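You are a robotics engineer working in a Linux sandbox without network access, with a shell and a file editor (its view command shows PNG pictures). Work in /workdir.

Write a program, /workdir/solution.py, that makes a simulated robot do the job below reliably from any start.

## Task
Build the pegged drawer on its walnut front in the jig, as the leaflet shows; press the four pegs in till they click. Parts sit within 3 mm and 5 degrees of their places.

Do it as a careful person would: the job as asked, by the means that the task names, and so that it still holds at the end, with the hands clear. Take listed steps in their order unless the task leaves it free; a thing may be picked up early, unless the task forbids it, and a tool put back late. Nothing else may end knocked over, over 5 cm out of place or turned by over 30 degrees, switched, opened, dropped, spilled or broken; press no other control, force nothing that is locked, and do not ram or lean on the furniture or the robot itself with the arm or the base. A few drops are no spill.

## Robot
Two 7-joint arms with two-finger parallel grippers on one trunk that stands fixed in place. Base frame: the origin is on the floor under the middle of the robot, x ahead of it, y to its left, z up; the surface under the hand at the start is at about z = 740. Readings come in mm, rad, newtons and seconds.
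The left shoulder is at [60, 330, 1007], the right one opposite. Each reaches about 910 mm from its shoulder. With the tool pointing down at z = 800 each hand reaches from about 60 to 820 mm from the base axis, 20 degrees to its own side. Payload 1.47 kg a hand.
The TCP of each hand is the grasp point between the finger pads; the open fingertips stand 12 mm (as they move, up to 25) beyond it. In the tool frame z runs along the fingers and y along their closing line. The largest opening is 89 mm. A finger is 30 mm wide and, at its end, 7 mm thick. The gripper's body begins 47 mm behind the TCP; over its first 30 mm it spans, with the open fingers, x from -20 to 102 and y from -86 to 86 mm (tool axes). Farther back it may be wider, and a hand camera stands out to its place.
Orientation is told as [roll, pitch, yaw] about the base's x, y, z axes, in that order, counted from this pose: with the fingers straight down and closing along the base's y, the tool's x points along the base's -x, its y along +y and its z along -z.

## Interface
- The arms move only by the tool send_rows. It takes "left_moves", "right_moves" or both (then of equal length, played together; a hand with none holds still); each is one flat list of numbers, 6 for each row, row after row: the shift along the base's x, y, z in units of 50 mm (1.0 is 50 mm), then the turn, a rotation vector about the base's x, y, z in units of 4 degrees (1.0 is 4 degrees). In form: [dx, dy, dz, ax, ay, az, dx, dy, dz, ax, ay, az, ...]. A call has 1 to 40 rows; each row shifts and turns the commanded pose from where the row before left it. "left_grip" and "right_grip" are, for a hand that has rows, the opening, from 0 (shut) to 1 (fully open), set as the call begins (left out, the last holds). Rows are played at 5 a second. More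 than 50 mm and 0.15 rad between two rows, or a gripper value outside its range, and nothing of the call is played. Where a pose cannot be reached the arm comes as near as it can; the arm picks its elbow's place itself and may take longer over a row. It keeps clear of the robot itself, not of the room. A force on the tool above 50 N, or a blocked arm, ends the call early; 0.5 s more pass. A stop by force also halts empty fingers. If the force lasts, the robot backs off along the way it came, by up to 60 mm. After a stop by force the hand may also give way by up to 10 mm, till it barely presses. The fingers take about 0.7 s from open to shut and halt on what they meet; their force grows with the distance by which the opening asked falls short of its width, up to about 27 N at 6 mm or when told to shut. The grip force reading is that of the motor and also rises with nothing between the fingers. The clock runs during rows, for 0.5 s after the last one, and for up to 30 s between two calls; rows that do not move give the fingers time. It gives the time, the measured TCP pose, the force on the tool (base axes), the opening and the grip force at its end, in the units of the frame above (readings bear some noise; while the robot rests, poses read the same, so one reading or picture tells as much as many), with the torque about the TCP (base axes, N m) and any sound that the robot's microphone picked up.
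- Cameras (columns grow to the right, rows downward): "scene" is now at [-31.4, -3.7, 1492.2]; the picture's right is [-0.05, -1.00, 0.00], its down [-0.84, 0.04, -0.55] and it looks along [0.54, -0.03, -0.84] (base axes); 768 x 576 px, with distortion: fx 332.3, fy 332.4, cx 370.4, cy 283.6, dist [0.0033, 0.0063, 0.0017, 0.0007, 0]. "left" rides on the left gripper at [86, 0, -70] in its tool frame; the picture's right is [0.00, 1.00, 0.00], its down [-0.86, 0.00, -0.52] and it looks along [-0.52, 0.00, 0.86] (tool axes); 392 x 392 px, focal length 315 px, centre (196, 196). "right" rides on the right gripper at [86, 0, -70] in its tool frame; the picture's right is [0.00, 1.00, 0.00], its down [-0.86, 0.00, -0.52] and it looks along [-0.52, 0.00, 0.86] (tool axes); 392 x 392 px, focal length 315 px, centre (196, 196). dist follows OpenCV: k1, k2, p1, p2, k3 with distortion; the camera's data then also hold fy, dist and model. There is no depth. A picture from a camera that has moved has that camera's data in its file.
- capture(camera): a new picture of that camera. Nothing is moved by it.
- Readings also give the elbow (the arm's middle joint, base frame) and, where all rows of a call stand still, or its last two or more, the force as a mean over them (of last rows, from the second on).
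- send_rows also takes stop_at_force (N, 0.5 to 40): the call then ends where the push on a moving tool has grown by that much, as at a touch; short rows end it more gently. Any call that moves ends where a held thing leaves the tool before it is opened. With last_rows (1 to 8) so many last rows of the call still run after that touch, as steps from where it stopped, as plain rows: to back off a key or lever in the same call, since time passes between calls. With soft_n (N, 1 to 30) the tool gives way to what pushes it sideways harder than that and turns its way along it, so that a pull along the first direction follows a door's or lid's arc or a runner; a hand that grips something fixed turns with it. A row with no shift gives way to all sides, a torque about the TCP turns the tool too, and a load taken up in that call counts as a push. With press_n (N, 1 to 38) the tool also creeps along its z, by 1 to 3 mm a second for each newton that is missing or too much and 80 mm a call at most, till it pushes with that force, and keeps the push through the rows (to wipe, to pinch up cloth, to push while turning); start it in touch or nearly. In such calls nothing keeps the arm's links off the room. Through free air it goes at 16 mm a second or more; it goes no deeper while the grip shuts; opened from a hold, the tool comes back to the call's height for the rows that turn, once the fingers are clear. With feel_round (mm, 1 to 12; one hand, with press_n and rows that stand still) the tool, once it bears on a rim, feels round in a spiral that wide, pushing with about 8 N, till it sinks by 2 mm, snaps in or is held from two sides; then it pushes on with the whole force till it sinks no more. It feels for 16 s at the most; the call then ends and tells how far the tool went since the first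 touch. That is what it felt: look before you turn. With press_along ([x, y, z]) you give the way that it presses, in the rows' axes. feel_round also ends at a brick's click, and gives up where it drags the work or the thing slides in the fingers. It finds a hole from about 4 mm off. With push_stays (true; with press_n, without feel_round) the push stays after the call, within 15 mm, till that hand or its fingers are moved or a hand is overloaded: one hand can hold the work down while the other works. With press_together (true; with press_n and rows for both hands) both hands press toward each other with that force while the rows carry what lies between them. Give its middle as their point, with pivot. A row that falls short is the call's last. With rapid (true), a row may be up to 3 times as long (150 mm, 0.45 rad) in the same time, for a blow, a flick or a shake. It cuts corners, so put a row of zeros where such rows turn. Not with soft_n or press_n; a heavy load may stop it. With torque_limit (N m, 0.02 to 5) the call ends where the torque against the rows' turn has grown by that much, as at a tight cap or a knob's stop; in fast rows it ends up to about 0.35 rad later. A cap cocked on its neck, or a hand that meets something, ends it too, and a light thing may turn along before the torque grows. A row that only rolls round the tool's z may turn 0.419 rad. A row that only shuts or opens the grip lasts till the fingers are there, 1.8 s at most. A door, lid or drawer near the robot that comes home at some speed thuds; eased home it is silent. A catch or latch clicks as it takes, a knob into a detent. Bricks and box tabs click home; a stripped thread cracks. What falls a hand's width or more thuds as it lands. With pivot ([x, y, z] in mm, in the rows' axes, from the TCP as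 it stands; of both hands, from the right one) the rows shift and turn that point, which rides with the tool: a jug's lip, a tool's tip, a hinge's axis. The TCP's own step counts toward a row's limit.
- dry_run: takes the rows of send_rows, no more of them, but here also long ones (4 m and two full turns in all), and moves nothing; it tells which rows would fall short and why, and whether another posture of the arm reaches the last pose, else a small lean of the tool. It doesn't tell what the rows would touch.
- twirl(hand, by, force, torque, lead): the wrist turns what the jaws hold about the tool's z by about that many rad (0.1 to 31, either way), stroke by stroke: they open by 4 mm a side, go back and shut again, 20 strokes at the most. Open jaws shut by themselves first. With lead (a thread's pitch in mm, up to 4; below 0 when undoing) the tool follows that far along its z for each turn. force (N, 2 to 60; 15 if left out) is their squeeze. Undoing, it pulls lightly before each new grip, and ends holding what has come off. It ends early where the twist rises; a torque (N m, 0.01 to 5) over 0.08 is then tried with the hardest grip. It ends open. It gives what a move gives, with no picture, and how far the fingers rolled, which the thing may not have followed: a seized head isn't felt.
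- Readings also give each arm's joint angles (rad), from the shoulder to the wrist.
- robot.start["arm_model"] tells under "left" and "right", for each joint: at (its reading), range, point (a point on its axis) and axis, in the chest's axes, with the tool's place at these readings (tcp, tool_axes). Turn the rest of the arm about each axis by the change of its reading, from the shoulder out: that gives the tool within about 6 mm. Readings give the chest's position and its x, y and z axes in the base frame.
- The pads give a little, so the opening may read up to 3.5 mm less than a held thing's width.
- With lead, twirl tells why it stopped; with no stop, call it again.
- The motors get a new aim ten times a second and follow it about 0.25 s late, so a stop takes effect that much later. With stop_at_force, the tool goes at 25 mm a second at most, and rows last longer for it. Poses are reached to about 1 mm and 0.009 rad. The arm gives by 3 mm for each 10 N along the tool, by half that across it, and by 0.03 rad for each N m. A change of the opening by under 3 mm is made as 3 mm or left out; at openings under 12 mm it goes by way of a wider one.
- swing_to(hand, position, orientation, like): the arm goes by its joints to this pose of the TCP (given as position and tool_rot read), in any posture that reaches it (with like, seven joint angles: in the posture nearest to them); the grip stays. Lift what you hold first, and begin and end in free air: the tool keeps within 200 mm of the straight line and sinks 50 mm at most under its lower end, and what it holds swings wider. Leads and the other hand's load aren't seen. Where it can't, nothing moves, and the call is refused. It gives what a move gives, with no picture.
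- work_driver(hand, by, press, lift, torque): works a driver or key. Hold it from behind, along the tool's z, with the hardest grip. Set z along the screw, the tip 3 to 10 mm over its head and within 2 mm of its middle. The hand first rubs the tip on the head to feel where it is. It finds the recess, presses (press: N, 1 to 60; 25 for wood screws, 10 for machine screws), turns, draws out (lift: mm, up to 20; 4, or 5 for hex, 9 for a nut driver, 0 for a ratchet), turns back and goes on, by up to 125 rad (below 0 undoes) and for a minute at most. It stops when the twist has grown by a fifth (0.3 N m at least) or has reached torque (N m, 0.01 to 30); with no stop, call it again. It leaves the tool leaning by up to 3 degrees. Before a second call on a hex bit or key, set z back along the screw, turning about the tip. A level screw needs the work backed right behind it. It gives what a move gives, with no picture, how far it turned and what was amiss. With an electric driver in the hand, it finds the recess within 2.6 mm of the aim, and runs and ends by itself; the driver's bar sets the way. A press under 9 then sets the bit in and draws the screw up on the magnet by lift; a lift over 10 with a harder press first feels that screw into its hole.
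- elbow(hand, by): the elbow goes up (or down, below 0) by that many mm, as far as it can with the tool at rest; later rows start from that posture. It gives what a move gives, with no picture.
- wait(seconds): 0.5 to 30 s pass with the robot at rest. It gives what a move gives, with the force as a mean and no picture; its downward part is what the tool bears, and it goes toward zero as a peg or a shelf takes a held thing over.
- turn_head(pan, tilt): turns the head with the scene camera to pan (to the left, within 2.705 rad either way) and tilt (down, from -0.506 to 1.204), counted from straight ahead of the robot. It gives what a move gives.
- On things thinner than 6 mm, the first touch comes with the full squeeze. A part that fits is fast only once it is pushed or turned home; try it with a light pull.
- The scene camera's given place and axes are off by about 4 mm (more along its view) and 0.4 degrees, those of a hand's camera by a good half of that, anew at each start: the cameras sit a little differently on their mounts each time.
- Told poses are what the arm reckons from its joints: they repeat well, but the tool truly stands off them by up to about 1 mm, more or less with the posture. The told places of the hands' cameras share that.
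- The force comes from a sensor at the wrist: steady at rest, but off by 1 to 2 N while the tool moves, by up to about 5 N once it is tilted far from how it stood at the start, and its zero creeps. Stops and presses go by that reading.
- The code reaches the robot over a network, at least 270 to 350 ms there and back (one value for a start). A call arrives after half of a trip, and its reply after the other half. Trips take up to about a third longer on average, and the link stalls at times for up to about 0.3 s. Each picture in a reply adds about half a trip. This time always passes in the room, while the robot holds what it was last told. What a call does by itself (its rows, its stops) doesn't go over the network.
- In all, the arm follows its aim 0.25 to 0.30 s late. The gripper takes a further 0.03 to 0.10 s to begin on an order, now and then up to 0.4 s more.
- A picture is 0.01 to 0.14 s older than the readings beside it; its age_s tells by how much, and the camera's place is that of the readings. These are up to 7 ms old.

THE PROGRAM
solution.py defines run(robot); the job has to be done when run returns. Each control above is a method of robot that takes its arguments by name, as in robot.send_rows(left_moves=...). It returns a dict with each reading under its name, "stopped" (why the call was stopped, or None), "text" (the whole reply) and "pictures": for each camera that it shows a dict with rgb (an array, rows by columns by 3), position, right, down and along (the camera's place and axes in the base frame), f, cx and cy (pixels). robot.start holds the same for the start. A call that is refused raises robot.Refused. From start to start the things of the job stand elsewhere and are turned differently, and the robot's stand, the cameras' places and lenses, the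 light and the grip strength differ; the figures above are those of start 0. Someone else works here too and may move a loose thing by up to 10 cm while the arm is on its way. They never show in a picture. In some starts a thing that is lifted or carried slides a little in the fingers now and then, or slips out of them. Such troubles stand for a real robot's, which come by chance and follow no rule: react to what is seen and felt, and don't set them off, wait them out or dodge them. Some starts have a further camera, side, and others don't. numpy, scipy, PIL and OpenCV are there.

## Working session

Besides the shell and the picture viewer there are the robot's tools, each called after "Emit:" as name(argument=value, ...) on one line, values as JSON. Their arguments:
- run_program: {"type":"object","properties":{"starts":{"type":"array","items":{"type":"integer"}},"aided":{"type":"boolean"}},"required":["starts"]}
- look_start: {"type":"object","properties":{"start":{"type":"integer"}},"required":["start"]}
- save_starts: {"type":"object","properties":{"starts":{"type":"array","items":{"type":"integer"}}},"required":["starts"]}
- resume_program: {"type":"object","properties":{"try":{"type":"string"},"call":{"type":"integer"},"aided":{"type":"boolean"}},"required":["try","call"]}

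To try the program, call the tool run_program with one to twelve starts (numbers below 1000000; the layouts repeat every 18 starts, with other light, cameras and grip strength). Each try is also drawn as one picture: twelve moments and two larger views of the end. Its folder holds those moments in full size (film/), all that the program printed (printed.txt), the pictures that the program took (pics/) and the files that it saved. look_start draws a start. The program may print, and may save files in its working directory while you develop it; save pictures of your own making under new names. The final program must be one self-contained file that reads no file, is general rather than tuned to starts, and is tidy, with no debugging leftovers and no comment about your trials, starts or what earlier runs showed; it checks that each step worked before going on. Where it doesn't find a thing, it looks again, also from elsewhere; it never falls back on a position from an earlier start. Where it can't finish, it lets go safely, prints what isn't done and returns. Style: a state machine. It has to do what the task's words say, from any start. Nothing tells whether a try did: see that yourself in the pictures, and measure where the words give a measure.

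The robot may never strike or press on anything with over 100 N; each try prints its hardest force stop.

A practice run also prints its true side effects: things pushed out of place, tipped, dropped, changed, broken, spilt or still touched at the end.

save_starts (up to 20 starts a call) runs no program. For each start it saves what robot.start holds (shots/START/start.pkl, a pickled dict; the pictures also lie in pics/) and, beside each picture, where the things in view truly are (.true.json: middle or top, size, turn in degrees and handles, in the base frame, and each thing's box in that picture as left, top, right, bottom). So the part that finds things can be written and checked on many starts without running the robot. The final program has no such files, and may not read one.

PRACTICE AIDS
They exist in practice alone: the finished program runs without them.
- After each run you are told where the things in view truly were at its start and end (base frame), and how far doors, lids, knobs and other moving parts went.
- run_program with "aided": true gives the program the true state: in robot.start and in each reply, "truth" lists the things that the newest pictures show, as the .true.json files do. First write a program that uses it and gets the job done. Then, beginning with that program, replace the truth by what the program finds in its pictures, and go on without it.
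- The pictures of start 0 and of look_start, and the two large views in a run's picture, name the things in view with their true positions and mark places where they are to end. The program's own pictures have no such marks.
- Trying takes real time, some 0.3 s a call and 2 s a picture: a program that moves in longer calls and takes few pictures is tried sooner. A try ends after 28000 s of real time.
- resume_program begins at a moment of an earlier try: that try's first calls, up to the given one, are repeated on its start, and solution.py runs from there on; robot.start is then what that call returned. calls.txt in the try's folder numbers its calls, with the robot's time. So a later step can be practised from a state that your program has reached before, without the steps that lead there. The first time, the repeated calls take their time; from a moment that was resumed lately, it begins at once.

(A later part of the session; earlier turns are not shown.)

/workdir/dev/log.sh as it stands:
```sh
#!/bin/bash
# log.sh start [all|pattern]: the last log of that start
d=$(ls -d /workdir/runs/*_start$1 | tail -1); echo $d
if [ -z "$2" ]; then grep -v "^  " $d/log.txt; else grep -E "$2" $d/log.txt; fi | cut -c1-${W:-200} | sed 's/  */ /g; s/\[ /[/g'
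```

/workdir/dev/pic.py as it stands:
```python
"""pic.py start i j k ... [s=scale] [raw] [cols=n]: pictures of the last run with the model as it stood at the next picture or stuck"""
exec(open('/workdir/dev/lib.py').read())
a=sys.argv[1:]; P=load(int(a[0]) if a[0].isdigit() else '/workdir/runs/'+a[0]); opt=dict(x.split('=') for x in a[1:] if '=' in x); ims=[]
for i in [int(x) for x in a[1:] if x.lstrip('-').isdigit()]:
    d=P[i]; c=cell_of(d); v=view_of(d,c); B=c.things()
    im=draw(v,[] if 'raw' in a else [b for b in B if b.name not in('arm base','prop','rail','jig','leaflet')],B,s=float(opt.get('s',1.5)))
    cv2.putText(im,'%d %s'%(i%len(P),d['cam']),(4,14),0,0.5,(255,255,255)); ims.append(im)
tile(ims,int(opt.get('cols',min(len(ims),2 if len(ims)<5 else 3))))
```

View /workdir/tmp/m.png

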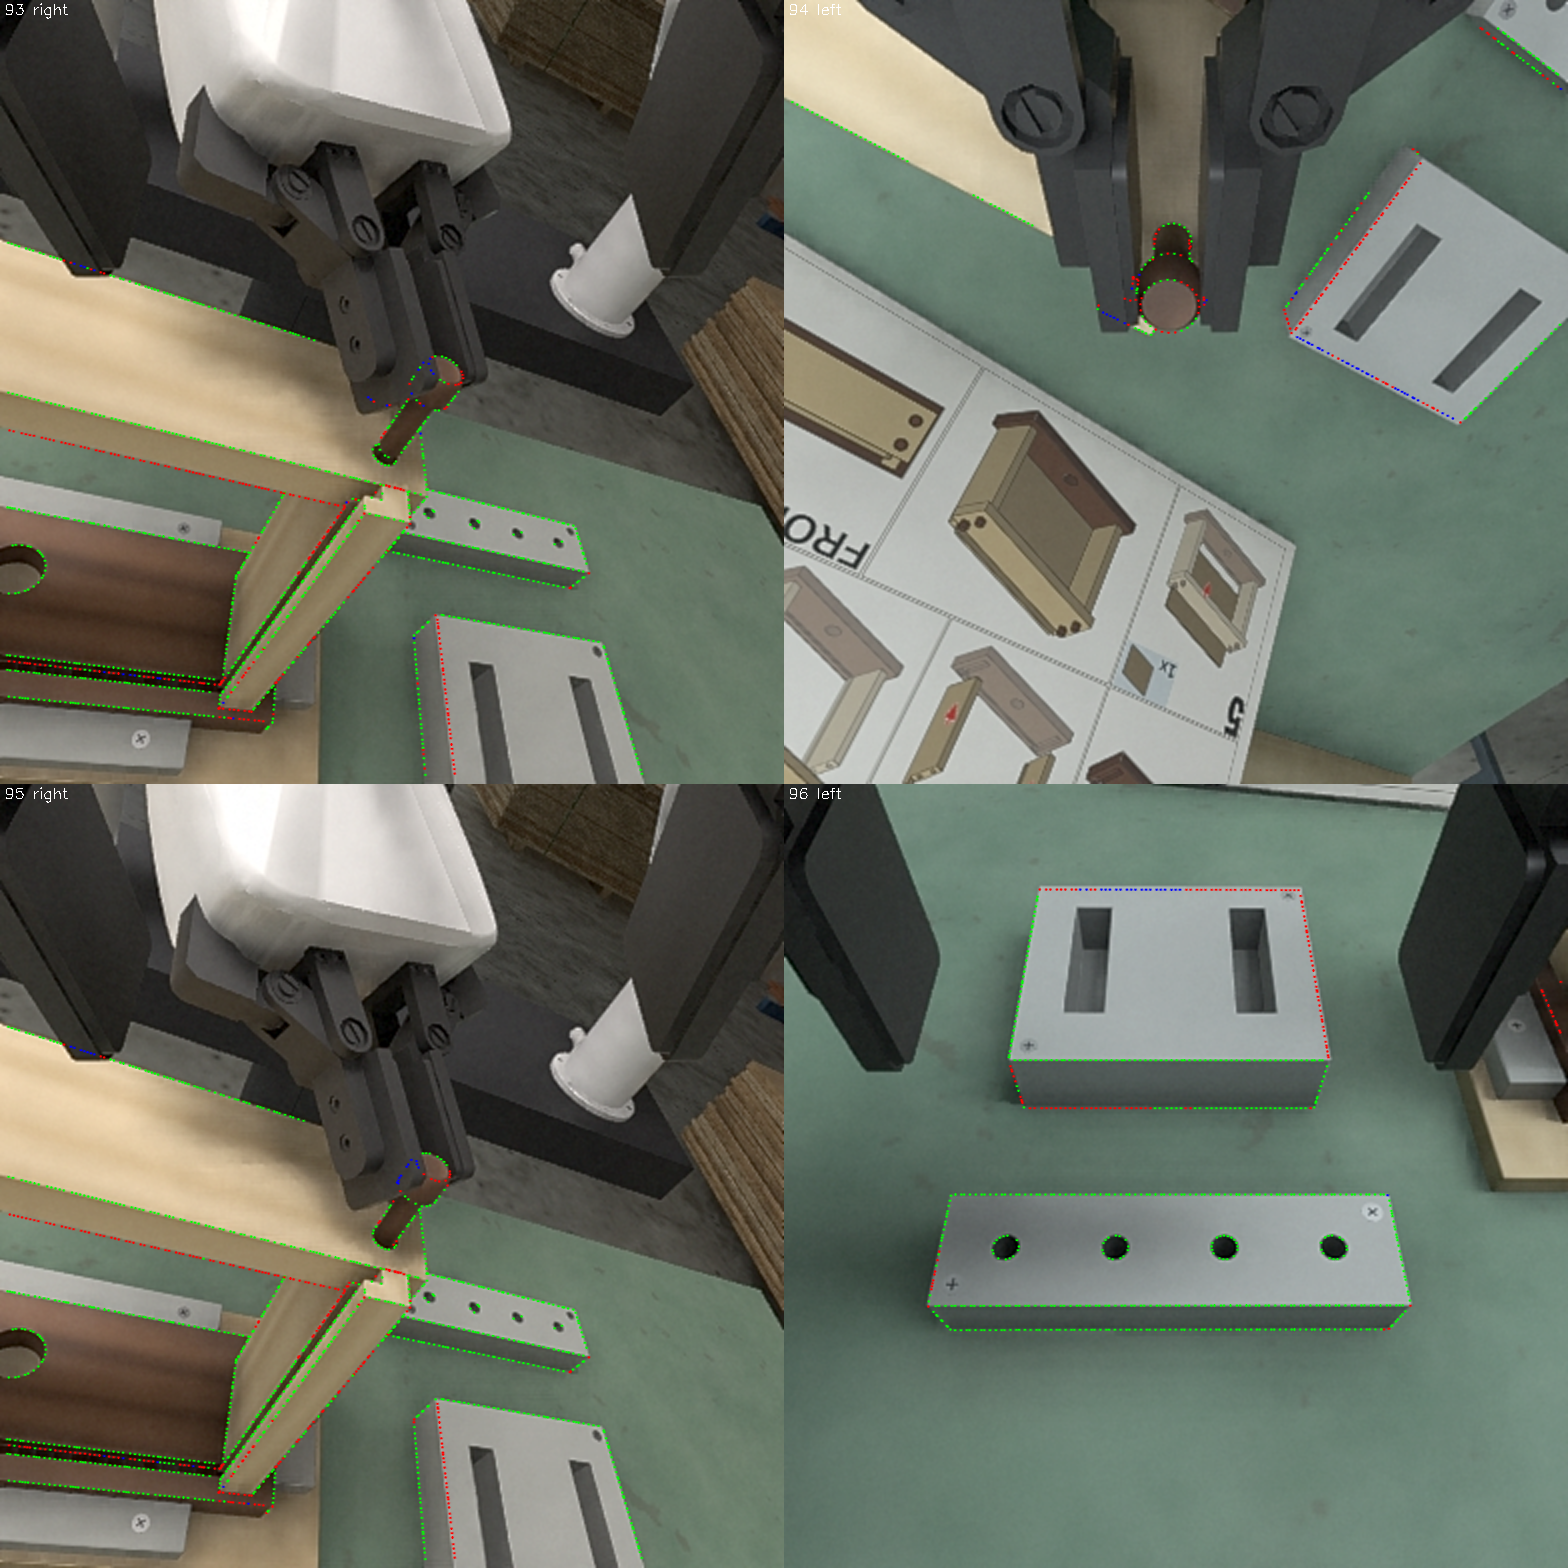

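```bash
cd /workdir && W=170 dev/log.sh 6 | grep -v "^credible\|^refit" | sed -n '/^plan peg/,$p' | head -120
```

```text
plan peg left 4.43 [0. 0. 50.96 180. -0. 0. ]
measure peg [414.8 -58.6 954.75 0.12 0.26 0.09] 2 in hand moved [0.4 -0.16 1.95 0.63 0.55 -0. ]
measure peg [413.72 -58.48 936.26 0.19 -0.13 0.09] 1 in hand moved [-0.42 0.62 0.1 0.07 0.12 0. ]
measure peg [413.71 -57.33 928.25 0.28 -1.44 0.11] 1 in hand moved [0.19 0.06 0.08 0.09 -1.31 0.02]
measure peg [414.08 -57.92 927.19 0.28 -4.17 0.14] 2 in hand moved [0.55 -0.54 -0.98 0.09 -4.04 0.06]
measure peg [414.22 -58. 926.9 0.17 -4.93 0.14] 3 in hand moved [0.7 -0.62 -1.26 -0.02 -4.8 0.06]
TROUBLE cannot see how the peg sits in the fingers
measure peg [414.03 -59.69 952.36 0.14 -0.32 0.21] 2 in hand moved [-0.1 -1.26 0.09 0.35 -0.3 0.01]
measure peg [413.95 -57.62 936.2 0.11 -0.19 0.1 ] 1 in hand moved [0.33 1.18 -0.06 -0.03 0.24 0. ]
measure peg [413.99 -57.62 927.43 0.11 -1.06 0.12] 1 in hand moved [0.14 0.3 -0.17 -0. -0.98 0.02]
measure peg [414.4 -58.22 926.67 -0.01 -4.03 0.17] 2 in hand moved [0.55 -0.3 -0.93 -0.12 -3.95 0.08]
measure peg [414.4 -58.23 926.68 0.01 -4.08 0.18] 3 in hand moved [0.54 -0.32 -0.92 -0.1 -4. 0.08]
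TROUBLE cannot see how the peg sits in the fingers
measure peg [413.78 -58.8 952.47 0.19 -0.73 0.12] 2 in hand moved [0.22 -0.58 0.38 0.08 -0.65 0.02]
measure peg [413.45 -57.73 935.99 0.27 0.23 -0.36] 1 in hand moved [-0.19 0.78 -0.18 0.08 0.56 -0.01]
measure peg [413.77 -57.91 927.27 -0.01 -2.05 -0.14] 1 in hand moved [0.13 0.17 -0.82 0.02 -2.05 0.05]
measure peg [413.9 -58.51 926.93 -0.14 -3.58 -0.1 ] 2 in hand moved [0.26 -0.44 -1.17 -0.11 -3.58 0.08]
measure peg [413.89 -58.57 927.06 -0.17 -3.41 -0.11] 3 in hand moved [0.25 -0.49 -1.04 -0.14 -3.41 0.08]
TROUBLE cannot see how the peg sits in the fingers
plan peg left 4.42 [0. 0. 50.96 90. -155.88 -0. ]
measure peg [413.99 -58.84 952.89 0.97 -1.43 -0.1 ] 2 in hand moved [1.06 0.05 0.89 0.81 -1.6 -0.02]
measure peg [413.56 -57.16 935.76 0.24 0.05 -0.28] 1 in hand moved [-0.16 0.51 -0.43 -0.24 0.26 0. ]
measure peg [413.4 -57.53 928.5 -0.15 -0.14 -0.21] 1 in hand moved [-0.19 -0.2 0.24 0.02 0.3 -0. ]
enter peg [-0.23 -0.26 -3.6 ] [0.4, 0.5, -0.4]
press 8 [0.04 -0.11 -0.2 ] [-0.3 0.1 8.1] [0.14 -0.15 0. ] 19.80 None
press 13 [-0.35 0.13 -0.2 ] [0.1 0.1 12. ] [0.12 -0.15 0. ] 19.80 None
press 18 [-0.15 -0.09 -0.3 ] [-0.4 0.2 17.5] [0.13 -0.16 0. ] 19.70 None
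press 23 [-0.24 0.39 -0.69] [-0.1 -0.2 22.8] [0.12 -0.14 0. ] 19.31 None
press 28 [-0.6 -0.53 -0.59] [-0.9 0.3 27.1] [0.12 -0.17 0. ] 19.41 None
press 33 [-0.27 0.13 -0.79] [-0.6 -0.2 32.1] [0.13 -0.17 0. ] 19.21 None
press 38 [-0.21 -0.66 -0.58] [-1.1 0.2 36.9] [0.14 -0.19 0. ] 19.42 None
press 30 [-0.51 0.98 -0.79] [0.2 -0.1 29.7] [0.12 -0.16 0. ] 19.21 None
press 22 [-0.01 -0.37 -0.49] [-0.9 0.1 22. ] [0.15 -0.18 0. ] 19.51 None
press 14 [-0.54 0.26 -0.3 ] [-0.1 0. 13.3] [0.12 -0.16 0. ] 19.70 None
press 6 [-0.5 0.62 -0.2 ] [-0.3 0. 5.4] [0.09 -0.1 0. ] 19.80 None
press 2 [-0.69 0.42 -0.1 ] [0. -0.3 1.5] [0.08 -0.1 0. ] 19.90 None
pushed peg False 16.90
TROUBLE the peg does not click home
in place peg [] [-0.17 0.08 17.4 -0.09 0.39 0.02]
plan peg left 4.45 [0. 0. 50.96 180. -0. 0. ]
measure peg [411.55 -56.76 950.81 0.14 0.12 -0.37] 2 in hand moved [-2.12 -0.08 -1.57 0.03 0.52 0.01]
measure peg [413.51 -57.99 935.5 0.47 -0.46 -0.07] 1 in hand moved [-0.17 0.12 -0.19 0.04 0.1 0. ]
measure peg [415.25 -58.58 934.06 -0.47 -0.24 -0.08] 1 in hand moved [0.69 -0.04 0.15 -0.02 0.05 0. ]
enter peg [1.32 -0.9 1.98] [-0.1, 1.0, 8.8]
measure peg [414.45 -57.32 934.88 -0.03 -0.3 -0.07] 1 in hand moved [0.57 -0.11 0.82 0.04 -0.46 0. ]
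measure peg [413.72 -58.47 932.58 -0.02 0.34 -0.19] 1 in hand moved [-0.42 -0. 0.01 0.06 0.53 0. ]
enter peg [-0.2 -0.69 0.63] [-1.0, 0.3, 6.8]
measure peg [413.73 -57.29 934.58 0.29 0.95 -0.18] 1 in hand moved [0.26 -0.08 0.69 0.02 0.44 0. ]
measure peg [415.07 -59.68 934.28 -0.32 -1.55 -0.3 ] 1 in hand moved [0.62 0.08 0.71 -0.09 -1.24 0. ]
enter peg [1.27 -2.21 1.83] [-0.5, 0.1, 7.5]
measure peg [414.32 -57.95 934.89 0.18 -0.5 -0.17] 1 in hand moved [-0.21 -0.54 -0.48 -0.02 0.76 0. ]
measure peg [414.87 -58.69 933.79 -0.21 -0.22 -0.18] 1 in hand moved [-0. 0.12 -0.01 0.01 0.11 0. ]
enter peg [0.84 -1.54 1.85] [-0.9, 0.2, 7.8]
measure peg [414.07 -56.51 934.53 0.17 0.29 -0.17] 1 in hand moved [0.06 -0.17 0.54 -0.02 0.22 0. ]
measure peg [414.03 -59.98 934.04 -0.3 -1.2 -0.23] 1 in hand moved [-0.1 0.19 -0.29 0.05 -0.74 0. ]
enter peg [-0.14 -2.73 2.06] [-2.1, 0.3, 9.4]
measure peg [413.79 -57.08 934.6 0.27 -0.16 -0.16] 1 in hand moved [-0.19 0.03 0.17 0.05 0.75 0. ]
measure peg [414.46 -59.17 933.94 -0.7 -0.92 -0.17] 1 in hand moved [0.32 -0.48 -0.19 -0.05 -0.47 0. ]
enter peg [0.35 -2.06 1.8 ] [-0.4, 0.3, 8.2]
measure peg [414.34 -57.53 934.51 -0.19 -0.09 -0.17] 1 in hand moved [-0.07 -0.11 0.09 0.11 0.54 0. ]
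measure peg [414.33 -58.49 933.91 -0.48 -1.2 0.07] 1 in hand moved [0.14 0.49 -0.01 -0. -0.94 0.01]
enter peg [-0.04 -1.05 1.88] [-1.2, 0.3, 8.5]
measure peg [414. -57.19 934.51 0.02 -0.6 0.14] 1 in hand moved [-0.19 -0.45 0.02 -0.01 0.43 0. ]
measure peg [415.67 -59.02 933.78 -0.3 -0.48 -0.04] 1 in hand moved [-0.12 -0.03 -0.04 0.03 0.01 0. ]
enter peg [1.29 -2.09 1.84] [-0.9, 0.4, 9.6]
measure peg [414.67 -55.9 934.63 0.29 -0.16 0.08] 1 in hand moved [0.45 0.46 0.15 0.07 0.03 0. ]
measure peg [413.89 -58.96 933.77 -0.29 -0.32 -0.04] 1 in hand moved [-0.32 0.1 -0.06 0.05 0.24 0. ]
enter peg [-0.55 -1.84 1.9 ] [-1.1, 0.5, 8.9]
measure peg [413.39 -56.93 934.43 0.22 0.54 -0.03] 1 in hand moved [-0.05 -0.12 -0.14 0.11 0.57 -0. ]
measure peg [415.41 -57.99 933.74 -0.32 -0.75 0.14] 1 in hand moved [-0.25 0.35 0.29 0.04 -0.19 0. ]
enter peg [0.9 -0.55 1.74] [-0.9, 0.3, 10.2]
measure peg [414.58 -56.04 934.65 -0.01 -1.69 0.27] 1 in hand moved [0.42 -0.1 0.12 -0.09 -1.23 0.01]
measure peg [414.44 -59.66 933.87 -0.35 0.69 0.03] 1 in hand moved [-0.27 0.14 -0.38 0.06 1.18 -0.01]
enter peg [-0. -2.43 1.76] [-1.7, 0.7, 10.0]
measure peg [414.29 -57.81 934.26 0.05 0.89 0.16] 1 in hand moved [-0.05 -0.1 -0.01 0. -0.02 0. ]
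measure peg [414.39 -58.58 934.19 -0.36 -1.02 0.16] 1 in hand moved [-0.17 0.08 0.43 -0.01 -0.59 0.01]
enter peg [-0.2 -1.28 2.09] [-1.4, 0.3, 9.1]
measure peg [414.47 -57.16 934.7 0. -0.69 0.28] 1 in hand moved [0.39 -0.34 0.02 -0.04 0.1 0. ]
TROUBLE the peg does not go in
measure peg [414.83 -56.96 951.99 0.34 0.31 0.29] 2 in hand moved [-0.14 0.11 0.59 0.23 0.54 0. ]
measure peg [414.61 -58.5 934.88 0.24 -0.58 0.24] 1 in hand moved [0.23 0.45 -0.92 -0.1 -0.37 0.01]
measure peg [414.47 -58.79 932.99 -0.11 0.44 0.17] 1 in hand moved [-0.54 0.52 0.21 -0. 0.67 -0. ]
enter peg [-0.03 -0.95 0.77] [-0.9, 0.5, 7.0]
measure peg [414.35 -56.93 934.76 0.13 0.75 0.18] 1 in hand moved [-0.12 -0.24 -0.13 -0.11 0.09 0. ]
measure peg [414.88 -58.49 932.8 -0.19 0.15 0.17] 1 in hand moved [-0.37 -0.11 0.24 -0.03 0.31 -0. ]
enter peg [0.45 -0.94 0.72] [-0.7, 0.6, 7.0]
measure peg [414.67 -57.76 934.68 0.05 -0.18 0.29] 1 in hand moved [0.14 -0.01 -0.52 0.07 -0.5 0.01]
measure peg [414.92 -59.49 934.23 -0.32 0.28 0.22] 1 in hand moved [-0. -0.53 0.45 -0.03 0.63 -0. ]
enter peg [0.22 -2.41 2.16] [-1.4, 0.5, 8.1]
measure peg [414.74 -57.5 934.84 0.06 0.23 0.18] 1 in hand moved [0.17 0.09 0.02 0.04 -0.22 0.01]
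measure peg [415.9 -58.89 934.13 -0.39 -0.29 0.68] 1 in hand moved [-0.06 -0.24 -0.13 0.07 0.29 -0. ]
enter peg [1.17 -1.99 2.04] [-0.5, 0.5, 9.1]
measure peg [414.94 -56.52 934.87 0.17 0.23 0.18] 1 in hand moved [-0.15 0.02 0.16 0.05 0.18 0. ]
measure peg [415.53 -59.19 934.02 -0.34 -0.59 0.16] 1 in hand moved [0.34 0.19 -0.07 0.12 0.04 0. ]
enter peg [0.74 -2.42 1.98] [-0.8, 0.5, 8.5]
measure peg [414.37 -57. 934.76 0.18 -0.05 0.3 ] 1 in hand moved [-0.36 -0.47 0.06 0. 0.19 -0. ]
measure peg [414.82 -57.59 934.37 -0.34 -0.36 0.67] 1 in hand moved [-0.5 0.87 -0.3 0.11 0.1 0. ]
enter peg [-0.01 -0.31 2.2 ] [-1.5, 1.0, 9.9]
measure peg [414.29 -56.01 934.7 0.11 -0.02 0.7 ] 1 in hand moved [0.57 -0.33 0.44 -0.01 -0.01 0. ]
measure peg [415.37 -59.55 934.15 -0.24 -0.53 0.63] 1 in hand moved [-0.13 -0.09 -0.46 0.05 -0.28 0.01]
enter peg [0.51 -2.45 2.08] [-1.8, 1.2, 10.1]
measure peg [414.83 -57.64 934.45 0.31 0.03 0.71] 1 in hand moved [0.32 -0.14 0.11 0.04 0.27 0. ]
measure peg [416.07 -59.35 933.91 -0.42 -0.6 0.05] 1 in hand moved [-0.11 0.05 0.13 0.01 -0.12 0. ]
enter peg [1.34 -2.18 1.84] [-0.8, 0.5, 9.5]
measure peg [415.45 -57.15 934.39 -0.02 -0.42 0.19] 1 in hand moved [0.04 0.45 -0.1 -0. -0.1 0.01]
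measure peg [413.97 -59.55 934.1 -0.5 -0.69 0.57] 1 in hand moved [-0.04 -0.56 0.29 -0.09 -0.11 0. ]
enter peg [-0.86 -2.61 1.98] [-1.8, 0.6, 10.1]
measure peg [414.07 -57.86 934.52 0.07 -0.2 0.7 ] 1 in hand moved [-0.14 0.35 -0.07 0.17 0.32 -0. ]
measure peg [415.63 -58.18 934.16 -0.36 -0.52 0.69] 1 in hand moved [0.21 0.02 0.23 -0.03 -0.03 0. ]
enter peg [0.66 -0.81 1.91] [-1.2, 0.6, 9.6]
measure peg [415.12 -56.77 934.66 -0. -0.44 0.72] 1 in hand moved [-0.17 -0.33 -0.08 -0.04 -0.21 0.01]
measure peg [415.22 -59.57 933.99 -0.13 -0.27 0.54] 1 in hand moved [0. -0.05 -0.17 0.05 0.06 0. ]
enter peg [0.14 -2.42 1.96] [-1.6, 0.6, 9.9]
measure peg [415. -57.07 934.57 0.27 0.08 0.61] 1 in hand moved [0.14 0.5 0.09 0.05 0.06 0. ]
measure peg [415.06 -59.74 934.02 -0.47 -0.32 0.41] 1 in hand moved [-0.05 -0.42 0.02 0. 0.18 -0. ]
enter peg [-0.2 -2.7 2.02] [-1.5, 0.6, 10.0]
measure peg [414.89 -57.66 934.51 0.01 0.06 0.54] 1 in hand moved [-0.31 0.12 0. 0.09 0.2 -0. ]
TROUBLE the peg does not go in
plan peg left 4.45 [0. 0. 50.96 90. -155.88 -0. ]
measure peg [415.34 -57.22 952.88 1.17 -0.42 0.43] 2 in hand moved [-0.05 0.07 0.86 0.87 -0.12 -0.02]
```

```bash
cd /workdir && for s in 10 11 13 16 17 21; do W=150 dev/log.sh $s "^press|^pushed|^enter peg" | awk '/^enter/{e=$0} /^press/{if(!p){print e; print}; p=1; l=$0} /^pushed/{print l; print; p=0}' | head -16; done | cut -c1-130 | head -70; cat tmp/t_st.py
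```

```text
enter peg [-0.24 -0.46 -4.01] [-0.4, -0.2, -0.5]
press 8 [-1.09 1.44 -5.1 ] [0.3 0.1 4.1] [0.02 -0.07 0. ] 14.47 None
press 2 [-0.17 0.75 -17.6 ] [-0.2 0.7 2.2] [0.09 -0.11 0. ] 1.97 None
pushed peg True -1.03
enter peg [0.38 -0.5 -4.57] [-1.4, 0.0, 2.2]
press 8 [-0.77 0.12 -6.4 ] [0.3 0.3 5.8] [0.08 -0.14 0. ] 12.45 None
press 2 [-0.17 0.35 -17.9 ] [-0.2 0.4 2.7] [0.14 -0.1 0. ] 0.95 None
pushed peg True -2.05
enter peg [0.03 -0.52 -3.74] [-0.2, -0.2, -0.5]
press 8 [-0.63 0.02 -1.4 ] [0.4 0.2 8.3] [0.03 -0.15 0. ] 10.28 None
press 2 [-0.25 0.17 -10.8 ] [-0.1 0.5 2.8] [0.08 -0.14 0. ] 0.88 None
pushed peg True -2.12
enter peg [-0.27 0.58 -4.74] [0.1, -0.3, -0.6]
press 8 [-0.37 0.11 -5.8 ] [0.2 -0.1 4.7] [0.15 -0.12 0. ] 13.18 None
press 2 [-0.71 -0.32 -17.9 ] [-0.6 0.5 2.5] [0.11 -0.15 0. ] 1.08 None
pushed peg True -1.92
enter peg [0.03 0.4 -4.47] [0.1, -0.1, -0.3]
press 8 [-0.83 0.97 -5.5 ] [-0.3 0. 5.9] [0.07 -0.07 0. ] 13.85 None
press 2 [-0.55 0.65 -16.8 ] [-0.5 0.2 3. ] [0.07 -0.07 0. ] 2.55 None
pushed peg True -0.45
enter peg [0.35 0.55 -5.19] [0.4, 0.4, -0.3]
press 8 [-0.35 0.37 -4.4 ] [0.1 0.5 5.1] [0.16 -0.12 0. ] 15.63 None
press 2 [-0.03 0.32 -17.7 ] [0.1 0.3 2.6] [0.14 -0.08 0. ] 2.33 None
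pushed peg True -0.67
enter peg [0.32 -0.79 -3.33] [0.0, -0.3, -0.3]
press 8 [-0.77 0.63 -1.5 ] [0.2 0.2 8.1] [0.04 -0.09 0. ] 11.62 None
press 2 [-0.05 0.75 -11.5 ] [-0.4 0.5 3. ] [0.12 -0.08 0. ] 1.62 None
pushed peg True -1.38
enter peg [-0.08 0.32 -4.31] [0.1, -0.7, -1.2]
press 8 [-0.18 0.42 -6.3 ] [-0.6 -0.3 6.2] [0.2 -0.05 0. ] 12.80 None
press 2 [-0.63 0.02 -16.9 ] [-0.7 0.1 3.1] [0.13 -0.08 0. ] 2.20 None
pushed peg True -0.80
enter peg [0.47 -0.03 -5.33] [-0.1, 0.3, 0.9]
press 8 [-1.53 1.92 -3. ] [0.1 -0.3 3.8] [0.02 0.02 0. ] 16.82 None
press 2 [-0.88 0.75 -17.3 ] [0.2 0. 2.3] [0.03 -0.06 0. ] 2.52 None
pushed peg True -0.48
enter peg [-0.01 0.38 -4.85] [0.2, 0.4, 0.6]
press 8 [-0.42 0.45 -0.8 ] [-0.6 0.1 7.1] [0.17 -0.05 0. ] 19.36 None
press 2 [-1.4 0.3 -17.7] [-0.1 -0.1 0.2] [0.15 -0.08 0. ] 2.46 None
pushed peg True -0.54
enter peg [0.02 -0.58 -5.02] [0.1, 0.3, 0.5]
press 8 [-1.6 0.95 -5. ] [-0.1 0.3 4.2] [0.02 -0.1 0. ] 13.78 None
press 2 [-1.13 0.65 -16.9 ] [-0.7 0.5 2.7] [0.06 -0.1 0. ] 1.88 None
pushed peg True -1.12
enter peg [-0.09 0.14 -4.28] [0.2, 0.0, -0.1]
press 8 [-1.16 0.24 -5.2 ] [0. -0.1 2.5] [0.14 -0.08 0. ] 14.37 None
press 2 [-0.6 0.3 -17.3] [0.6 -0.1 1.6] [0.11 -0.06 0. ] 2.27 None
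pushed peg True -0.73
enter peg [0.52 -0.35 -4.48] [0.1, 0.5, 0.6]
press 8 [-0.63 1.17 -5. ] [-0.2 -0.2 4.2] [0.11 -0.06 0. ] 14.44 None
press 2 [-0.35 0.65 -17.7 ] [-0.3 0.2 2.6] [0.1 -0.08 0. ] 1.74 None
pushed peg True -1.26
enter peg [0.5 -0.25 -4.03] [-0.2, 0.5, 0.2]
press 8 [-1.02 0.95 -4.3 ] [0.3 -0.1 3. ] [0.11 -0.06 0. ] 16.13 None
press 2 [-0.3 0.8 -17.8] [0.3 0. 0.4] [0.15 -0.09 0. ] 2.63 None
pushed peg True -0.37
enter peg [0.14 0.61 -4.11] [0.1, 0.2, 0.3]
press 8 [-0.95 1.05 -4.9 ] [-0.2 -0.2 4.8] [0.07 -0.06 0. ] 14.50 None
press 2 [-0.68 -0.08 -17.5 ] [-0.1 0.4 2.2] [0.06 -0.15 0. ] 1.90 None
pushed peg True -1.10
enter peg [0.17 0.22 -4.68] [-0.2, -0.2, 0.3]
press 8 [-0.27 -0.17 -1.1 ] [-0.6 0.5 7.3] [0.17 -0.15 0. ] 12.63 None
press 2 [-0.7 0.12 -11.2 ] [-0.1 0.5 2.4] [0.1 -0.11 0. ] 2.53 None
pushed peg True -0.47
enter peg [0.08 -0.84 -4.41] [0.0, 0.2, 0.0]
press 8 [-0.63 -0.36 -1.4 ] [-0.5 0.5 9.1] [0.07 -0.18 0. ] 12.05 None
press 2 [-0.36 0.07 -10.8 ] [-0.2 0. 3.4] [0.07 -0.12 0. ] 2.65 None
pushed peg True -0.35
enter peg [-0.07 0.42 -4.09] [0.7, 0.6, 0.1]
press 8 [-0.82 0.46 -5.8 ] [0.8 -0.3 6.6] [0.05 -0.05 0. ] 13.69 None
exec(open('/workdir/dev/lib.py').read())
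for arg in sys.argv[1:]:
    s,i=map(int,arg.split(':')); c,a,g=stuck(s,i)
    st=a.pose(); print(arg,a.name,'load',a.load and a.load.name,'from',st.p,*map(lambda x:np.round(x),tilt_and_yaw(st)),'q',a.joints(),'\n   to',g.p,*map(lambda x:np.round(x),tilt_and_yaw(g)),'q',a.chain.solve(g),'other',a.other().pose().p)
    sf=a.surface(); obs=a.obstacles()
    for nm,p in (('start',st),('goal',g)): print('  ',nm,sorted((round(clearance(p(sf),[b]),1),b.name) for b in obs)[:2])
    print('   routes',len(list(itertools.islice(a.routes(st,g,sf),2))))
```

```bash
cd /workdir && W=170 dev/log.sh 6 "^sits|^second end|^enter back|^calibrated|^side "; for s in 10 11 13 16 17 21 5 9 12 14 15; do W=170 dev/log.sh $s "^sits back" | tail -1; done; ls runs/033_start6; grep -n "^pushed peg\|^plan peg\|^TROUBLE" runs/033_start6/log.txt | head; n=$(grep -n "^pushed peg" runs/033_start6/log.txt | head -1 | cut -d: -f1); sed -n "$((n-48)),$((n-26))p;$((n-2)),$((n+32))p" runs/033_start6/log.txt | cut -c1-190 | sed 's/  */ /g'
```

```text
/workdir/runs/033_start6
calibrated left [431.67 49.57 770.35 0.01 -0.01 0.25] [0.87 1.14 5.96 -0.25 0.01 -0.04] 0.91
calibrated right [430.12 49.64 770.89 0.01 -0.01 0.07] [0.75 -0.88 -1.72 -0.4 0.06 0.1 ] 0.89
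side [-0.36 0.24 -0.42 0.14 0.05 -0.18]
sits right side [-0.38 0.34 -0.42 0.07 -0.28 -0.13]
side [-0.84 -0.69 0.06 0.89 0.25 0.54]
sits left side [0.32 0.49 -0.15 0.18 -0.14 0.28]
enter back [0.85 -0.86 -3.27] [0.4, 0.2, -1.1]
second end [-2.05 1.21 -2.92] [-1.3 1.56 -4.34] [0.2, 0.4, -1.0]
sits back [-1.55 0.34 -0.44 -0.19 -0.39 -0.25]
sits peg [0.16 0.49 -0.32 0.26 0.42 -0.06]
sits peg [-0.29 0.16 0.36 -0.38 0.25 0.27]
sits peg [-0.85 0.3 0.11 0.19 0.4 0. ]
sits back [-0.3 0.77 -0.06 0.04 -0.34 -0.41]
sits back [0. 0.35 -0.25 0.2 -0.21 -0.18]
sits back [-0.64 0.45 -0.01 -0.06 -0.12 -0.09]
sits back [-0.22 0.22 -0.33 -0.32 -0.09 -0.33]
sits back [-0.4 -0.24 0.17 0.01 -0.18 0.23]
sits back [-0.29 0.48 -0.1 0.14 -0.13 -0. ]
sits back [-0.17 0.59 -0.08 -0.03 -0.27 -0.24]
sits back [-0.17 0.17 -0.31 -0.07 -0.3 -0.21]
sits back [0.32 -0.07 -0.21 -0.2 -0.03 -0.42]
sits back [0.32 0.64 -0.23 0.04 -0.15 -0.12]
sits back [-0.25 -0.08 -0.11 -0.1 -0.03 -0.27]
calls.txt
film
film.png
log.txt
pics
pics.pkl
printed.txt
solution.py
stuck.pkl
217:plan peg left 4.43 [  0.     0.    50.96 180.    -0.     0.  ]
250:TROUBLE cannot see how the peg sits in the fingers
272:TROUBLE cannot see how the peg sits in the fingers
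294:TROUBLE cannot see how the peg sits in the fingers
305:plan peg left 4.42 [   0.      0.     50.96   90.   -155.88   -0.  ]
364:pushed peg False 16.90
365:TROUBLE the peg does not click home
375:plan peg left 4.45 [  0.     0.    50.96 180.    -0.     0.  ]
542:TROUBLE the peg does not go in
698:TROUBLE the peg does not go in
 send l t=564.4 p=[330.5 276.2 835.3] tilt=[0.3 0.2] yaw=59.8 F=[0.2, 0.6, -0.5] w=13.3 q=[ 0.1 -0.5 0.1 2.9 0.1 0.7 -2. ] 
 send l t=573.2 p=[ 413.1 -59. 1003.4] tilt=[0.2 0.2] yaw=59.9 F=[0.1, 0.5, -0.3] w=13.3 q=[ 0.3 0.2 0.6 1.7 -0.1 1.3 -1.2] 
 pic 68 left t=573
 pic 69 right t=573
measure peg [413.99 -58.84 952.89 0.97 -1.43 -0.1 ] 2 in hand moved [ 1.06 0.05 0.89 0.81 -1.6 -0.02]
credible peg 0.90 108 0.86 0.10
 send l t=580.1 p=[413.9 -57.4 986.7] tilt=[-0.3 1.4] yaw=59.8 F=[0.1, 0.2, -0.3] w=13.3 q=[ 0.3 0.2 0.6 1.8 -0.1 1.2 -1.2] 
 pic 70 left t=580
 pic 71 right t=580
measure peg [413.56 -57.16 935.76 0.24 0.05 -0.28] 1 in hand moved [-0.16 0.51 -0.43 -0.24 0.26 0. ]
credible peg 0.73 124 0.86 0.11
 send l t=583.2 p=[413.4 -57.3 985.8] tilt=[-0.9 0.9] yaw=59.8 F=[0.0, 0.4, -0.1] w=13.3 q=[ 0.3 0.2 0.6 1.8 -0.1 1.2 -1.2] 
 send l t=584.4 p=[413.5 -57.2 979.2] tilt=[-0.7 0.9] yaw=59.8 F=[0.4, 0.5, -0.4] w=13.3 q=[ 0.3 0.2 0.6 1.8 -0.1 1.2 -1.2] 
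 pic 72 left t=584
 pic 73 right t=584
measure peg [413.4 -57.53 928.5 -0.15 -0.14 -0.21] 1 in hand moved [-0.19 -0.2 0.24 0.02 0.3 -0. ]
credible peg 0.74 114 0.82 0.12
enter peg [-0.23 -0.26 -3.6 ] [0.4, 0.5, -0.4]
 send l t=587.8 p=[413.7 -56.8 972.2] tilt=[-0.8 1. ] yaw=59.8 F=[0.1, 0.4, -0.1] w=13.0 q=[ 0.3 0.2 0.6 1.8 -0.1 1.2 -1.2] stopped in row 4 (left hand): the force on the tool changed 
 send l t=589.3 p=[413.7 -56.8 972.2] tilt=[-0.8 1. ] yaw=59.8 F=[0.2, 0.6, -0.2] w=25.6 q=[ 0.3 0.2 0.6 1.8 -0.1 1.2 -1.2] 
 send l t=591.3 p=[ 414.3 -56.2 1002.1] tilt=[-0.8 1. ] yaw=59.8 F=[0.3, 0.7, -0.4] w=25.6 q=[ 0.3 0.2 0.6 1.7 -0.1 1.2 -1.2] 
 send l t=593.2 p=[413.1 -57.2 999. ] tilt=[ 0.1 -0.1] yaw=59.8 F=[0.0, 0.6, -0.4] w=0.0 q=[ 0.3 0.2 0.6 1.7 -0.1 1.2 -1.2] 
 send l t=595.5 p=[413.3 -57.9 984.1] tilt=[ 0.1 -0.1] yaw=59.8 F=[0.3, 0.5, 0.4] w=0.0 q=[ 0.3 0.2 0.6 1.8 -0.1 1.2 -1.2] stopped in row 7 (left hand): the force on the tool changed by
press 2 [-0.69 0.42 -0.1 ] [ 0. -0.3 1.5] [ 0.08 -0.1 0. ] 19.90 None
 send l t=619.7 p=[ 413.1 -56.9 1012.8] tilt=[ 0.2 -0.1] yaw=59.8 F=[0.2, 0.6, -0.4] w=0.0 q=[ 0.3 0.2 0.6 1.7 -0.1 1.3 -1.2] 
pushed peg False 16.90
TROUBLE the peg does not click home
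 send l t=625.7 p=[ 412.7 -56.9 1070.5] tilt=[ 0.2 -0.1] yaw=59.8 F=[0.0, 0.3, -0.4] w=0.0 q=[ 0.3 0.2 0.6 1.6 -0.1 1.4 -1.2] 
 swing l t=629.4 p=[ 151.1 710.1 1106.7] tilt=[ 0.1 -0.2] yaw=-100.1 F=[-0.5, -0.2, -0.7] w=0.0 q=[-1.3 -0.3 -0. 1.9 -0. 1.5 0.1] 
 send r t=635.0 p=[ 454.6 -175.1 1069.6] tilt=[25.9 14.7] yaw=60.0 F=[0.3, -0.8, 0.4] w=88.9 q=[ 0.2 -0.1 -0.1 1.9 0.5 1.6 2.1] 
 swing r t=638.6 p=[ 149.3 -709.5 1107.2] tilt=[-0.1 -0. ] yaw=100.1 F=[0.3, -0.3, 0.3] w=88.9 q=[-1.3 -0.3 -0. 1.9 -0. 1.5 0.1] 
in place peg [] [-0.17 0.08 17.4 -0.09 0.39 0.02]
 swing l t=643.9 p=[ 330.1 329.2 1070.1] tilt=[ 0. -0.] yaw=40.0 F=[0.0, 0.6, -0.5] w=0.0 q=[ 0. -0.7 -0. 2.4 -0. 1.5 -2.4] 
 send l t=646.7 p=[330.4 329.1 880.7] tilt=[0. 0.2] yaw=40.0 F=[0.1, 0.3, -0.2] w=88.9 q=[ 0. -0.6 -0. 2.8 -0. 0.9 -2.4] 
 pic 74 left t=647
refit rack [331.39 330.24 740.02 0. -0. 0.18] 0.90 431
plan peg left 4.45 [ 0. 0. 50.96 180. -0. 0. ]
 swing r t=658.2 p=[ 337.8 -27.1 1069.2] tilt=[-15. -26.3] yaw=-140.0 F=[0.2, -0.5, 0.5] w=88.9 q=[ 1.1 -0.3 0. 2.1 -0.5 1.4 0.5] 
 send r t=661.4 p=[338. -26.9 954.9] tilt=[-36.1 -61.9] yaw=-140.2 F=[0.7, -0.1, 0.2] w=88.9 q=[ 1.2 0.1 0.2 2.3 -1.1 1.6 1.2] 
 send l t=664.1 p=[ 330.6 329.2 1070.1] tilt=[0.1 0.1] yaw=40.0 F=[-0.1, 0.3, -0.4] w=88.9 q=[ 0.1 -0.7 -0. 2.4 -0. 1.5 -2.4] 
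 swing l t=668.0 p=[ 331.6 312.1 1069.8] tilt=[-0.1 -0. ] yaw=-179.8 F=[0.3, 0.6, -0.3] w=88.9 q=[ 0.1 -0.7 0. 2.4 0. 1.5 0.1] 
 send l t=671.2 p=[331.4 312.4 825.4] tilt=[-0.1 -0. ] yaw=-179.9 F=[0.1, -0.1, -0.5] w=25.9 q=[ 0.1 -0.4 0. 2.9 0. 0.7 0.1] 
 pic 75 left t=671
refit peg [332.03 312. 743.99 0.05 -0.04 0.18] 0.67 49
credible peg 0.67 49 1.00 0.00
 send l t=672.7 p=[332.4 312.2 825.5] tilt=[-0.1 -0.1] yaw=-179.9 F=[0.2, 0.4, -0.5] w=25.9 q=[ 0.1 -0.4 0. 2.9 0. 0.7 0.1] 
 send l t=675.0 p=[332. 312.1 794.9] tilt=[-0.1 -0. ] yaw=-179.9 F=[-0.1, 0.5, 0.1] w=25.9 q=[ 0.1 -0.3 0. 2.9 0. 0.5 0.1] 
 send l t=676.6 p=[332.1 312.1 795.2] tilt=[ 0.1 -0.1] yaw=-179.9 F=[0.1, 0.4, -0.2] w=13.0 q=[ 0.1 -0.3 0. 2.9 0. 0.5 0.1] 
 send l t=679.0 p=[332.2 312.4 836. ] tilt=[ 0.1 -0.1] yaw=-179.9 F=[0.0, 0.2, -0.3] w=13.0 q=[ 0.1 -0.5 0. 2.9 0. 0.7 0.1] 
 send l t=693.4 p=[ 413.4 -56.8 1003.6] tilt=[ 0.1 -0.4] yaw=179.6 F=[0.1, 0.5, -0.2] w=13.0 q=[ 0.4 0.2 0.5 1.7 -0.1 1.2 0.9] 
 pic 76 left t=693
 pic 77 right t=693
measure peg [411.55 -56.76 950.81 0.14 0.12 -0.37] 2 in hand moved [-2.12 -0.08 -1.57 0.03 0.52 0.01]
credible peg 0.73 132 0.73 0.07
 send l t=699.4 p=[414.9 -58.4 988.5] tilt=[ 0.4 -1.1] yaw=179.9 F=[0.0, 0.8, -0.3] w=13.0 q=[ 0.4 0.2 0.5 1.8 -0.1 1.2 0.9] 
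 pic 78 left t=699
 pic 79 right t=699
measure peg [413.51 -57.99 935.5 0.47 -0.46 -0.07] 1 in hand moved [-0.17 0.12 -0.19 0.04 0.1 0. ]
```

```bash
cd /workdir && n=$(grep -n "^second end" runs/033_start6/log.txt | head -1 | cut -d: -f1); sed -n "$((n-1)),$((n+14))p" runs/033_start6/log.txt | cut -c1-150 | sed 's/  */ /g';  OMP_NUM_THREADS=1 python3 dev/pic.py 6 73 77 79 81 s=1.6 raw cols=4
```

```text
credible back 0.86 642 0.98 0.01
second end [-2.05 1.21 -2.92] [-1.3 1.56 -4.34] [0.2, 0.4, -1.0]
 send l t=366.4 p=[425.9 48.1 941.4] tilt=[0.2 0.2] yaw=-89.9 F=[0.4, 0.0, -1.3] w=57.6 q=[ 0.7 0. -0. 2.1 -0. 1. 2.2] 
 send l t=367.4 p=[426. 47.9 939.3] tilt=[0.2 0.1] yaw=-89.9 F=[0.3, 0.4, -0.1] w=57.6 q=[ 0.7 0. -0. 2.1 -0. 1. 2.2] 
 pic 42 left t=367
 pic 43 right t=367
measure back [427.26 50.83 931.91 -0.02 -0.2 0.08] 1 in hand moved [-0.21 -0.21 0.06 -0.01 -0.04 -0.01]
credible back 0.86 618 0.98 0.01
 send l t=370.1 p=[426. 48.2 938.7] tilt=[0.2 0.1] yaw=-89.9 F=[0.1, 0.5, -0.1] w=76.0 q=[ 0.7 0. -0. 2.1 -0. 1. 2.2] 
 send l t=372.6 p=[425.8 48.4 984.3] tilt=[0.2 0. ] yaw=-89.9 F=[0.2, 0.4, -0.1] w=76.0 q=[ 0.7 -0. -0. 2. -0. 1.1 2.2] 
 pic 44 left t=373
 pic 45 right t=373
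sits back [-1.55 0.34 -0.44 -0.19 -0.39 -0.25]
credible back 0.91 808 0.98 0.00
 send r t=377.6 p=[ 273.5 9.2 1071. ] tilt=[ 15.3 -26.1] yaw=10.1 F=[0.3, -0.5, 0.3] w=88.9 q=[ 1.2 -0.6 -0. 2.5 -0.4 0.9 -2. ] 
makes way left
```

View /workdir/tmp/m.png

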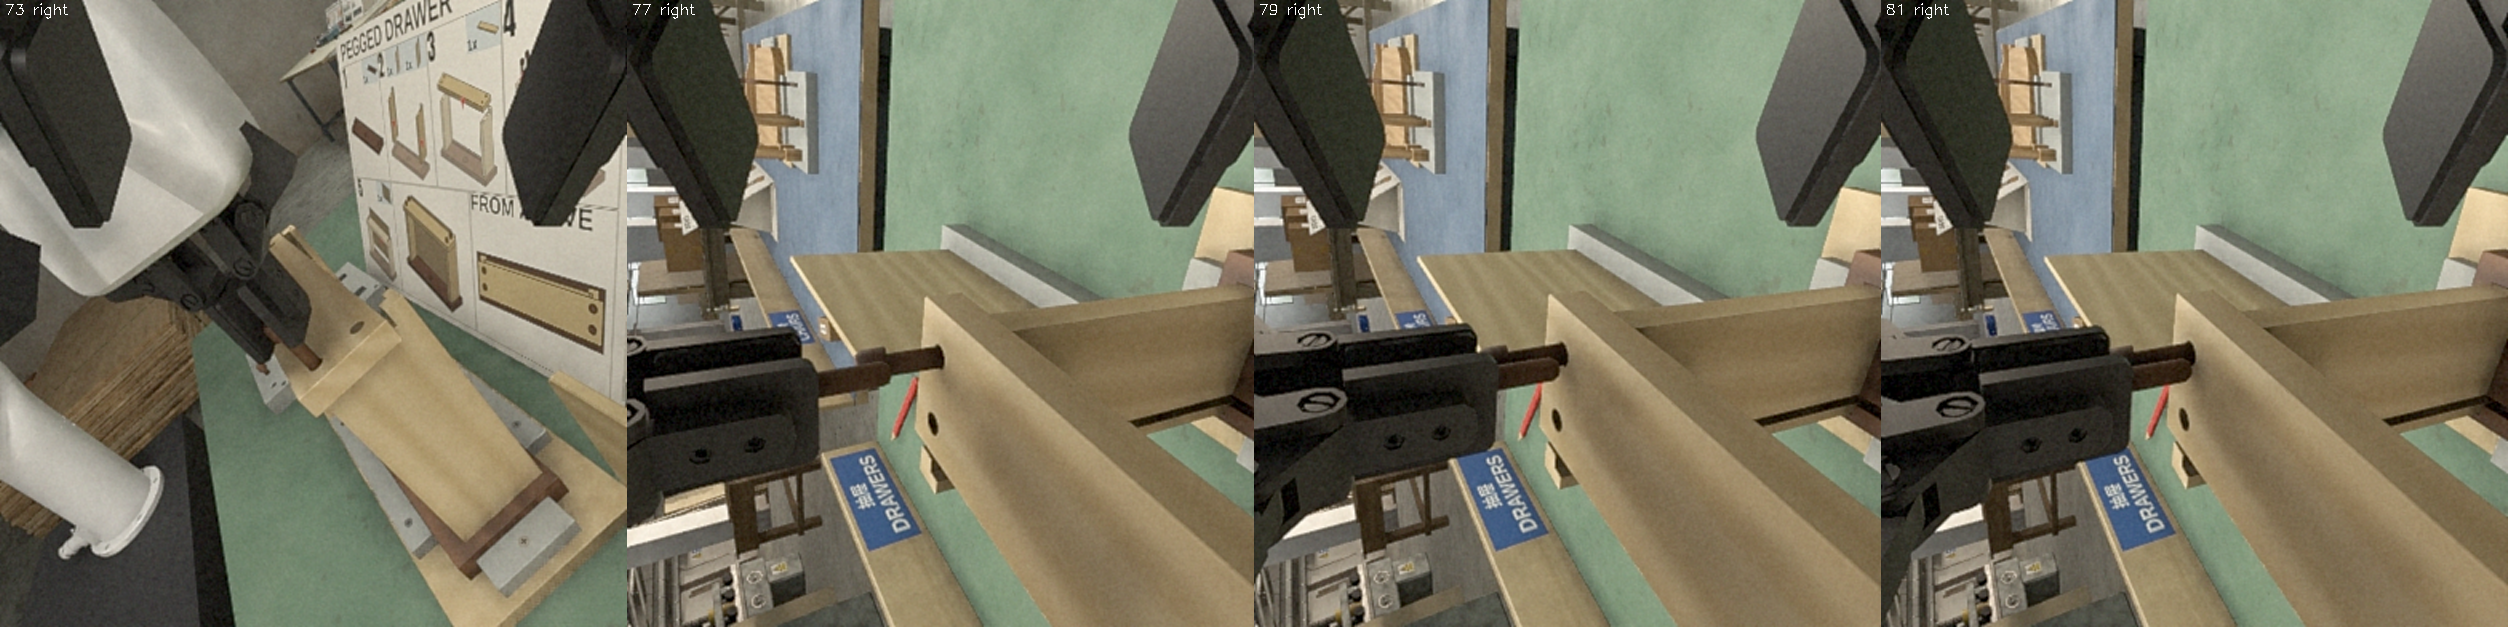

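```bash
cd /workdir && cp -r src tmp/src_033b && OMP_NUM_THREADS=1 timeout 500 python3 tmp/t_st.py 9:0 9:1 9:-1 12:0 12:1 12:-1 15:0 5:0 2>&1 | cut -c1-220; cat tmp/t_st2.py
```

```text
9:0 left load None from [ 380.4   80.9 1069.4] [-0. -0.  0.] 150.0 q [ 0.68 -0.25 -0.01  2.01 -0.01  1.38  0.14] 
   to [380.25  80.57 797.01] [ 0. -0.  0.] 150.0 q [ 0.66  0.1  -0.    2.48  0.    0.56  0.14] other [ 149.4 -709.9 1107. ]
   start [(np.float64(122.2), 'peg'), (np.float64(128.7), 'back')]
   goal [(np.float64(-5.0), 'back'), (np.float64(7.0), 'left side')]
   routes 0
9:1 left load None from [ 379.7   80.2 1069.9] [ 0.  0. -0.] 150.0 q [ 0.69 -0.25 -0.02  2.   -0.01  1.39  0.14] 
   to [380.24  80.46 797.04] [ 0. -0.  0.] 150.0 q [ 0.66  0.1  -0.    2.48  0.    0.56  0.14] other [ 149.6 -709.8 1107. ]
   start [(np.float64(122.9), 'peg'), (np.float64(129.3), 'back')]
   goal [(np.float64(-5.1), 'back'), (np.float64(7.0), 'left side')]
   routes 0
9:-1 left load peg from [304.1  33.3 829.2] [ 0. 21. -0.] 180.0 q [0.72 0.13 0.03 2.29 0.29 1.   0.56] 
   to [500.01 128.93 988.4 ] [-60.  23.   0.] 68.0 q [-0.02  0.29  0.    1.89  0.99  1.59 -2.29] other [ 150.4 -710.3 1107. ]
   start [(np.float64(8.2), 'back'), (np.float64(45.5), 'left side')]
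   goal [(np.float64(19.8), 'left side'), (np.float64(20.0), 'back')]
   routes 0
12:0 left load peg from [307.5  50.6 809.5] [-0. 20.  0.] 179.0 q [ 0.77  0.14 -0.04  2.35  0.3   0.93  0.51] 
   to [504.06  77.76 989.55] [-56.  31.   0.] 60.0 q [ 0.09  0.4   0.01  1.73  0.96  1.64 -2.26] other [ 150.2 -709.6 1106.9]
   start [(np.float64(1.7), 'left side'), (np.float64(18.0), 'peg')]
   goal [(np.float64(20.0), 'back'), (np.float64(20.3), 'left side')]
   routes 0
12:1 left load peg from [307.4  51.  830.2] [-0. 20.  0.] 179.0 q [ 0.76  0.09 -0.04  2.34  0.28  0.99  0.53] 
   to [504.06  77.76 989.55] [-56.  31.   0.] 60.0 q [ 0.09  0.4   0.01  1.73  0.96  1.64 -2.26] other [ 150.  -709.6 1106.9]
   start [(np.float64(1.8), 'left side'), (np.float64(4.9), 'back')]
   goal [(np.float64(20.0), 'back'), (np.float64(20.3), 'left side')]
   routes 0
12:-1 left load None from [318.1  50.8 818.6] [-0. 20.  0.] 179.0 q [ 0.74  0.14 -0.03  2.32  0.28  0.97  0.51] 
   to [ 318.1   50.8 1070. ] [-0. 20.  0.] 179.0 q [ 0.68 -0.12 -0.    1.86  0.22  1.67  0.66] other [ 150.  -709.6 1106.9]
   start [(np.float64(-7.5), 'left side'), (np.float64(4.4), 'peg')]
   goal [(np.float64(138.4), 'peg'), (np.float64(146.9), 'back')]
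   routes 0
15:0 left load None from [ 568.4 -166.7 1016.3] [-9. -5.  0.] 119.0 q [ 0.7   0.85  0.14  0.7  -0.06  1.43 -0.27] 
   to [ 539.78 -138.75 1070.  ] [-9. -5.  0.] 119.0 q [ 0.76  0.62  0.    0.92  0.05  1.43 -0.31] other [ 149.9 -710.1 1106.9]
   start [(np.float64(27.1), 'peg'), (np.float64(57.2), 'right side')]
   goal [(np.float64(85.5), 'peg'), (np.float64(111.8), 'back')]
   routes 0
Traceback (most recent call last):
  File "/workdir/tmp/t_st.py", line 3, in <module>
    s,i=map(int,arg.split(':')); c,a,g=stuck(s,i)
                                       ~~~~~^^^^^
  File "<string>", line 72, in stuck
IndexError: list index out of range
exec(open('/workdir/dev/lib.py').read())
s,i=map(int,sys.argv[1].split(':')); c,a,g=stuck(s,i); st=a.pose()
marks=[st,a.raised(st,1040),a.raised(g,1040),g]
poses=[p for k,(u,v) in enumerate(zip(marks,marks[1:])) for p in a.leg(u,v,0,False,22)]
why(a,poses[::3])
```

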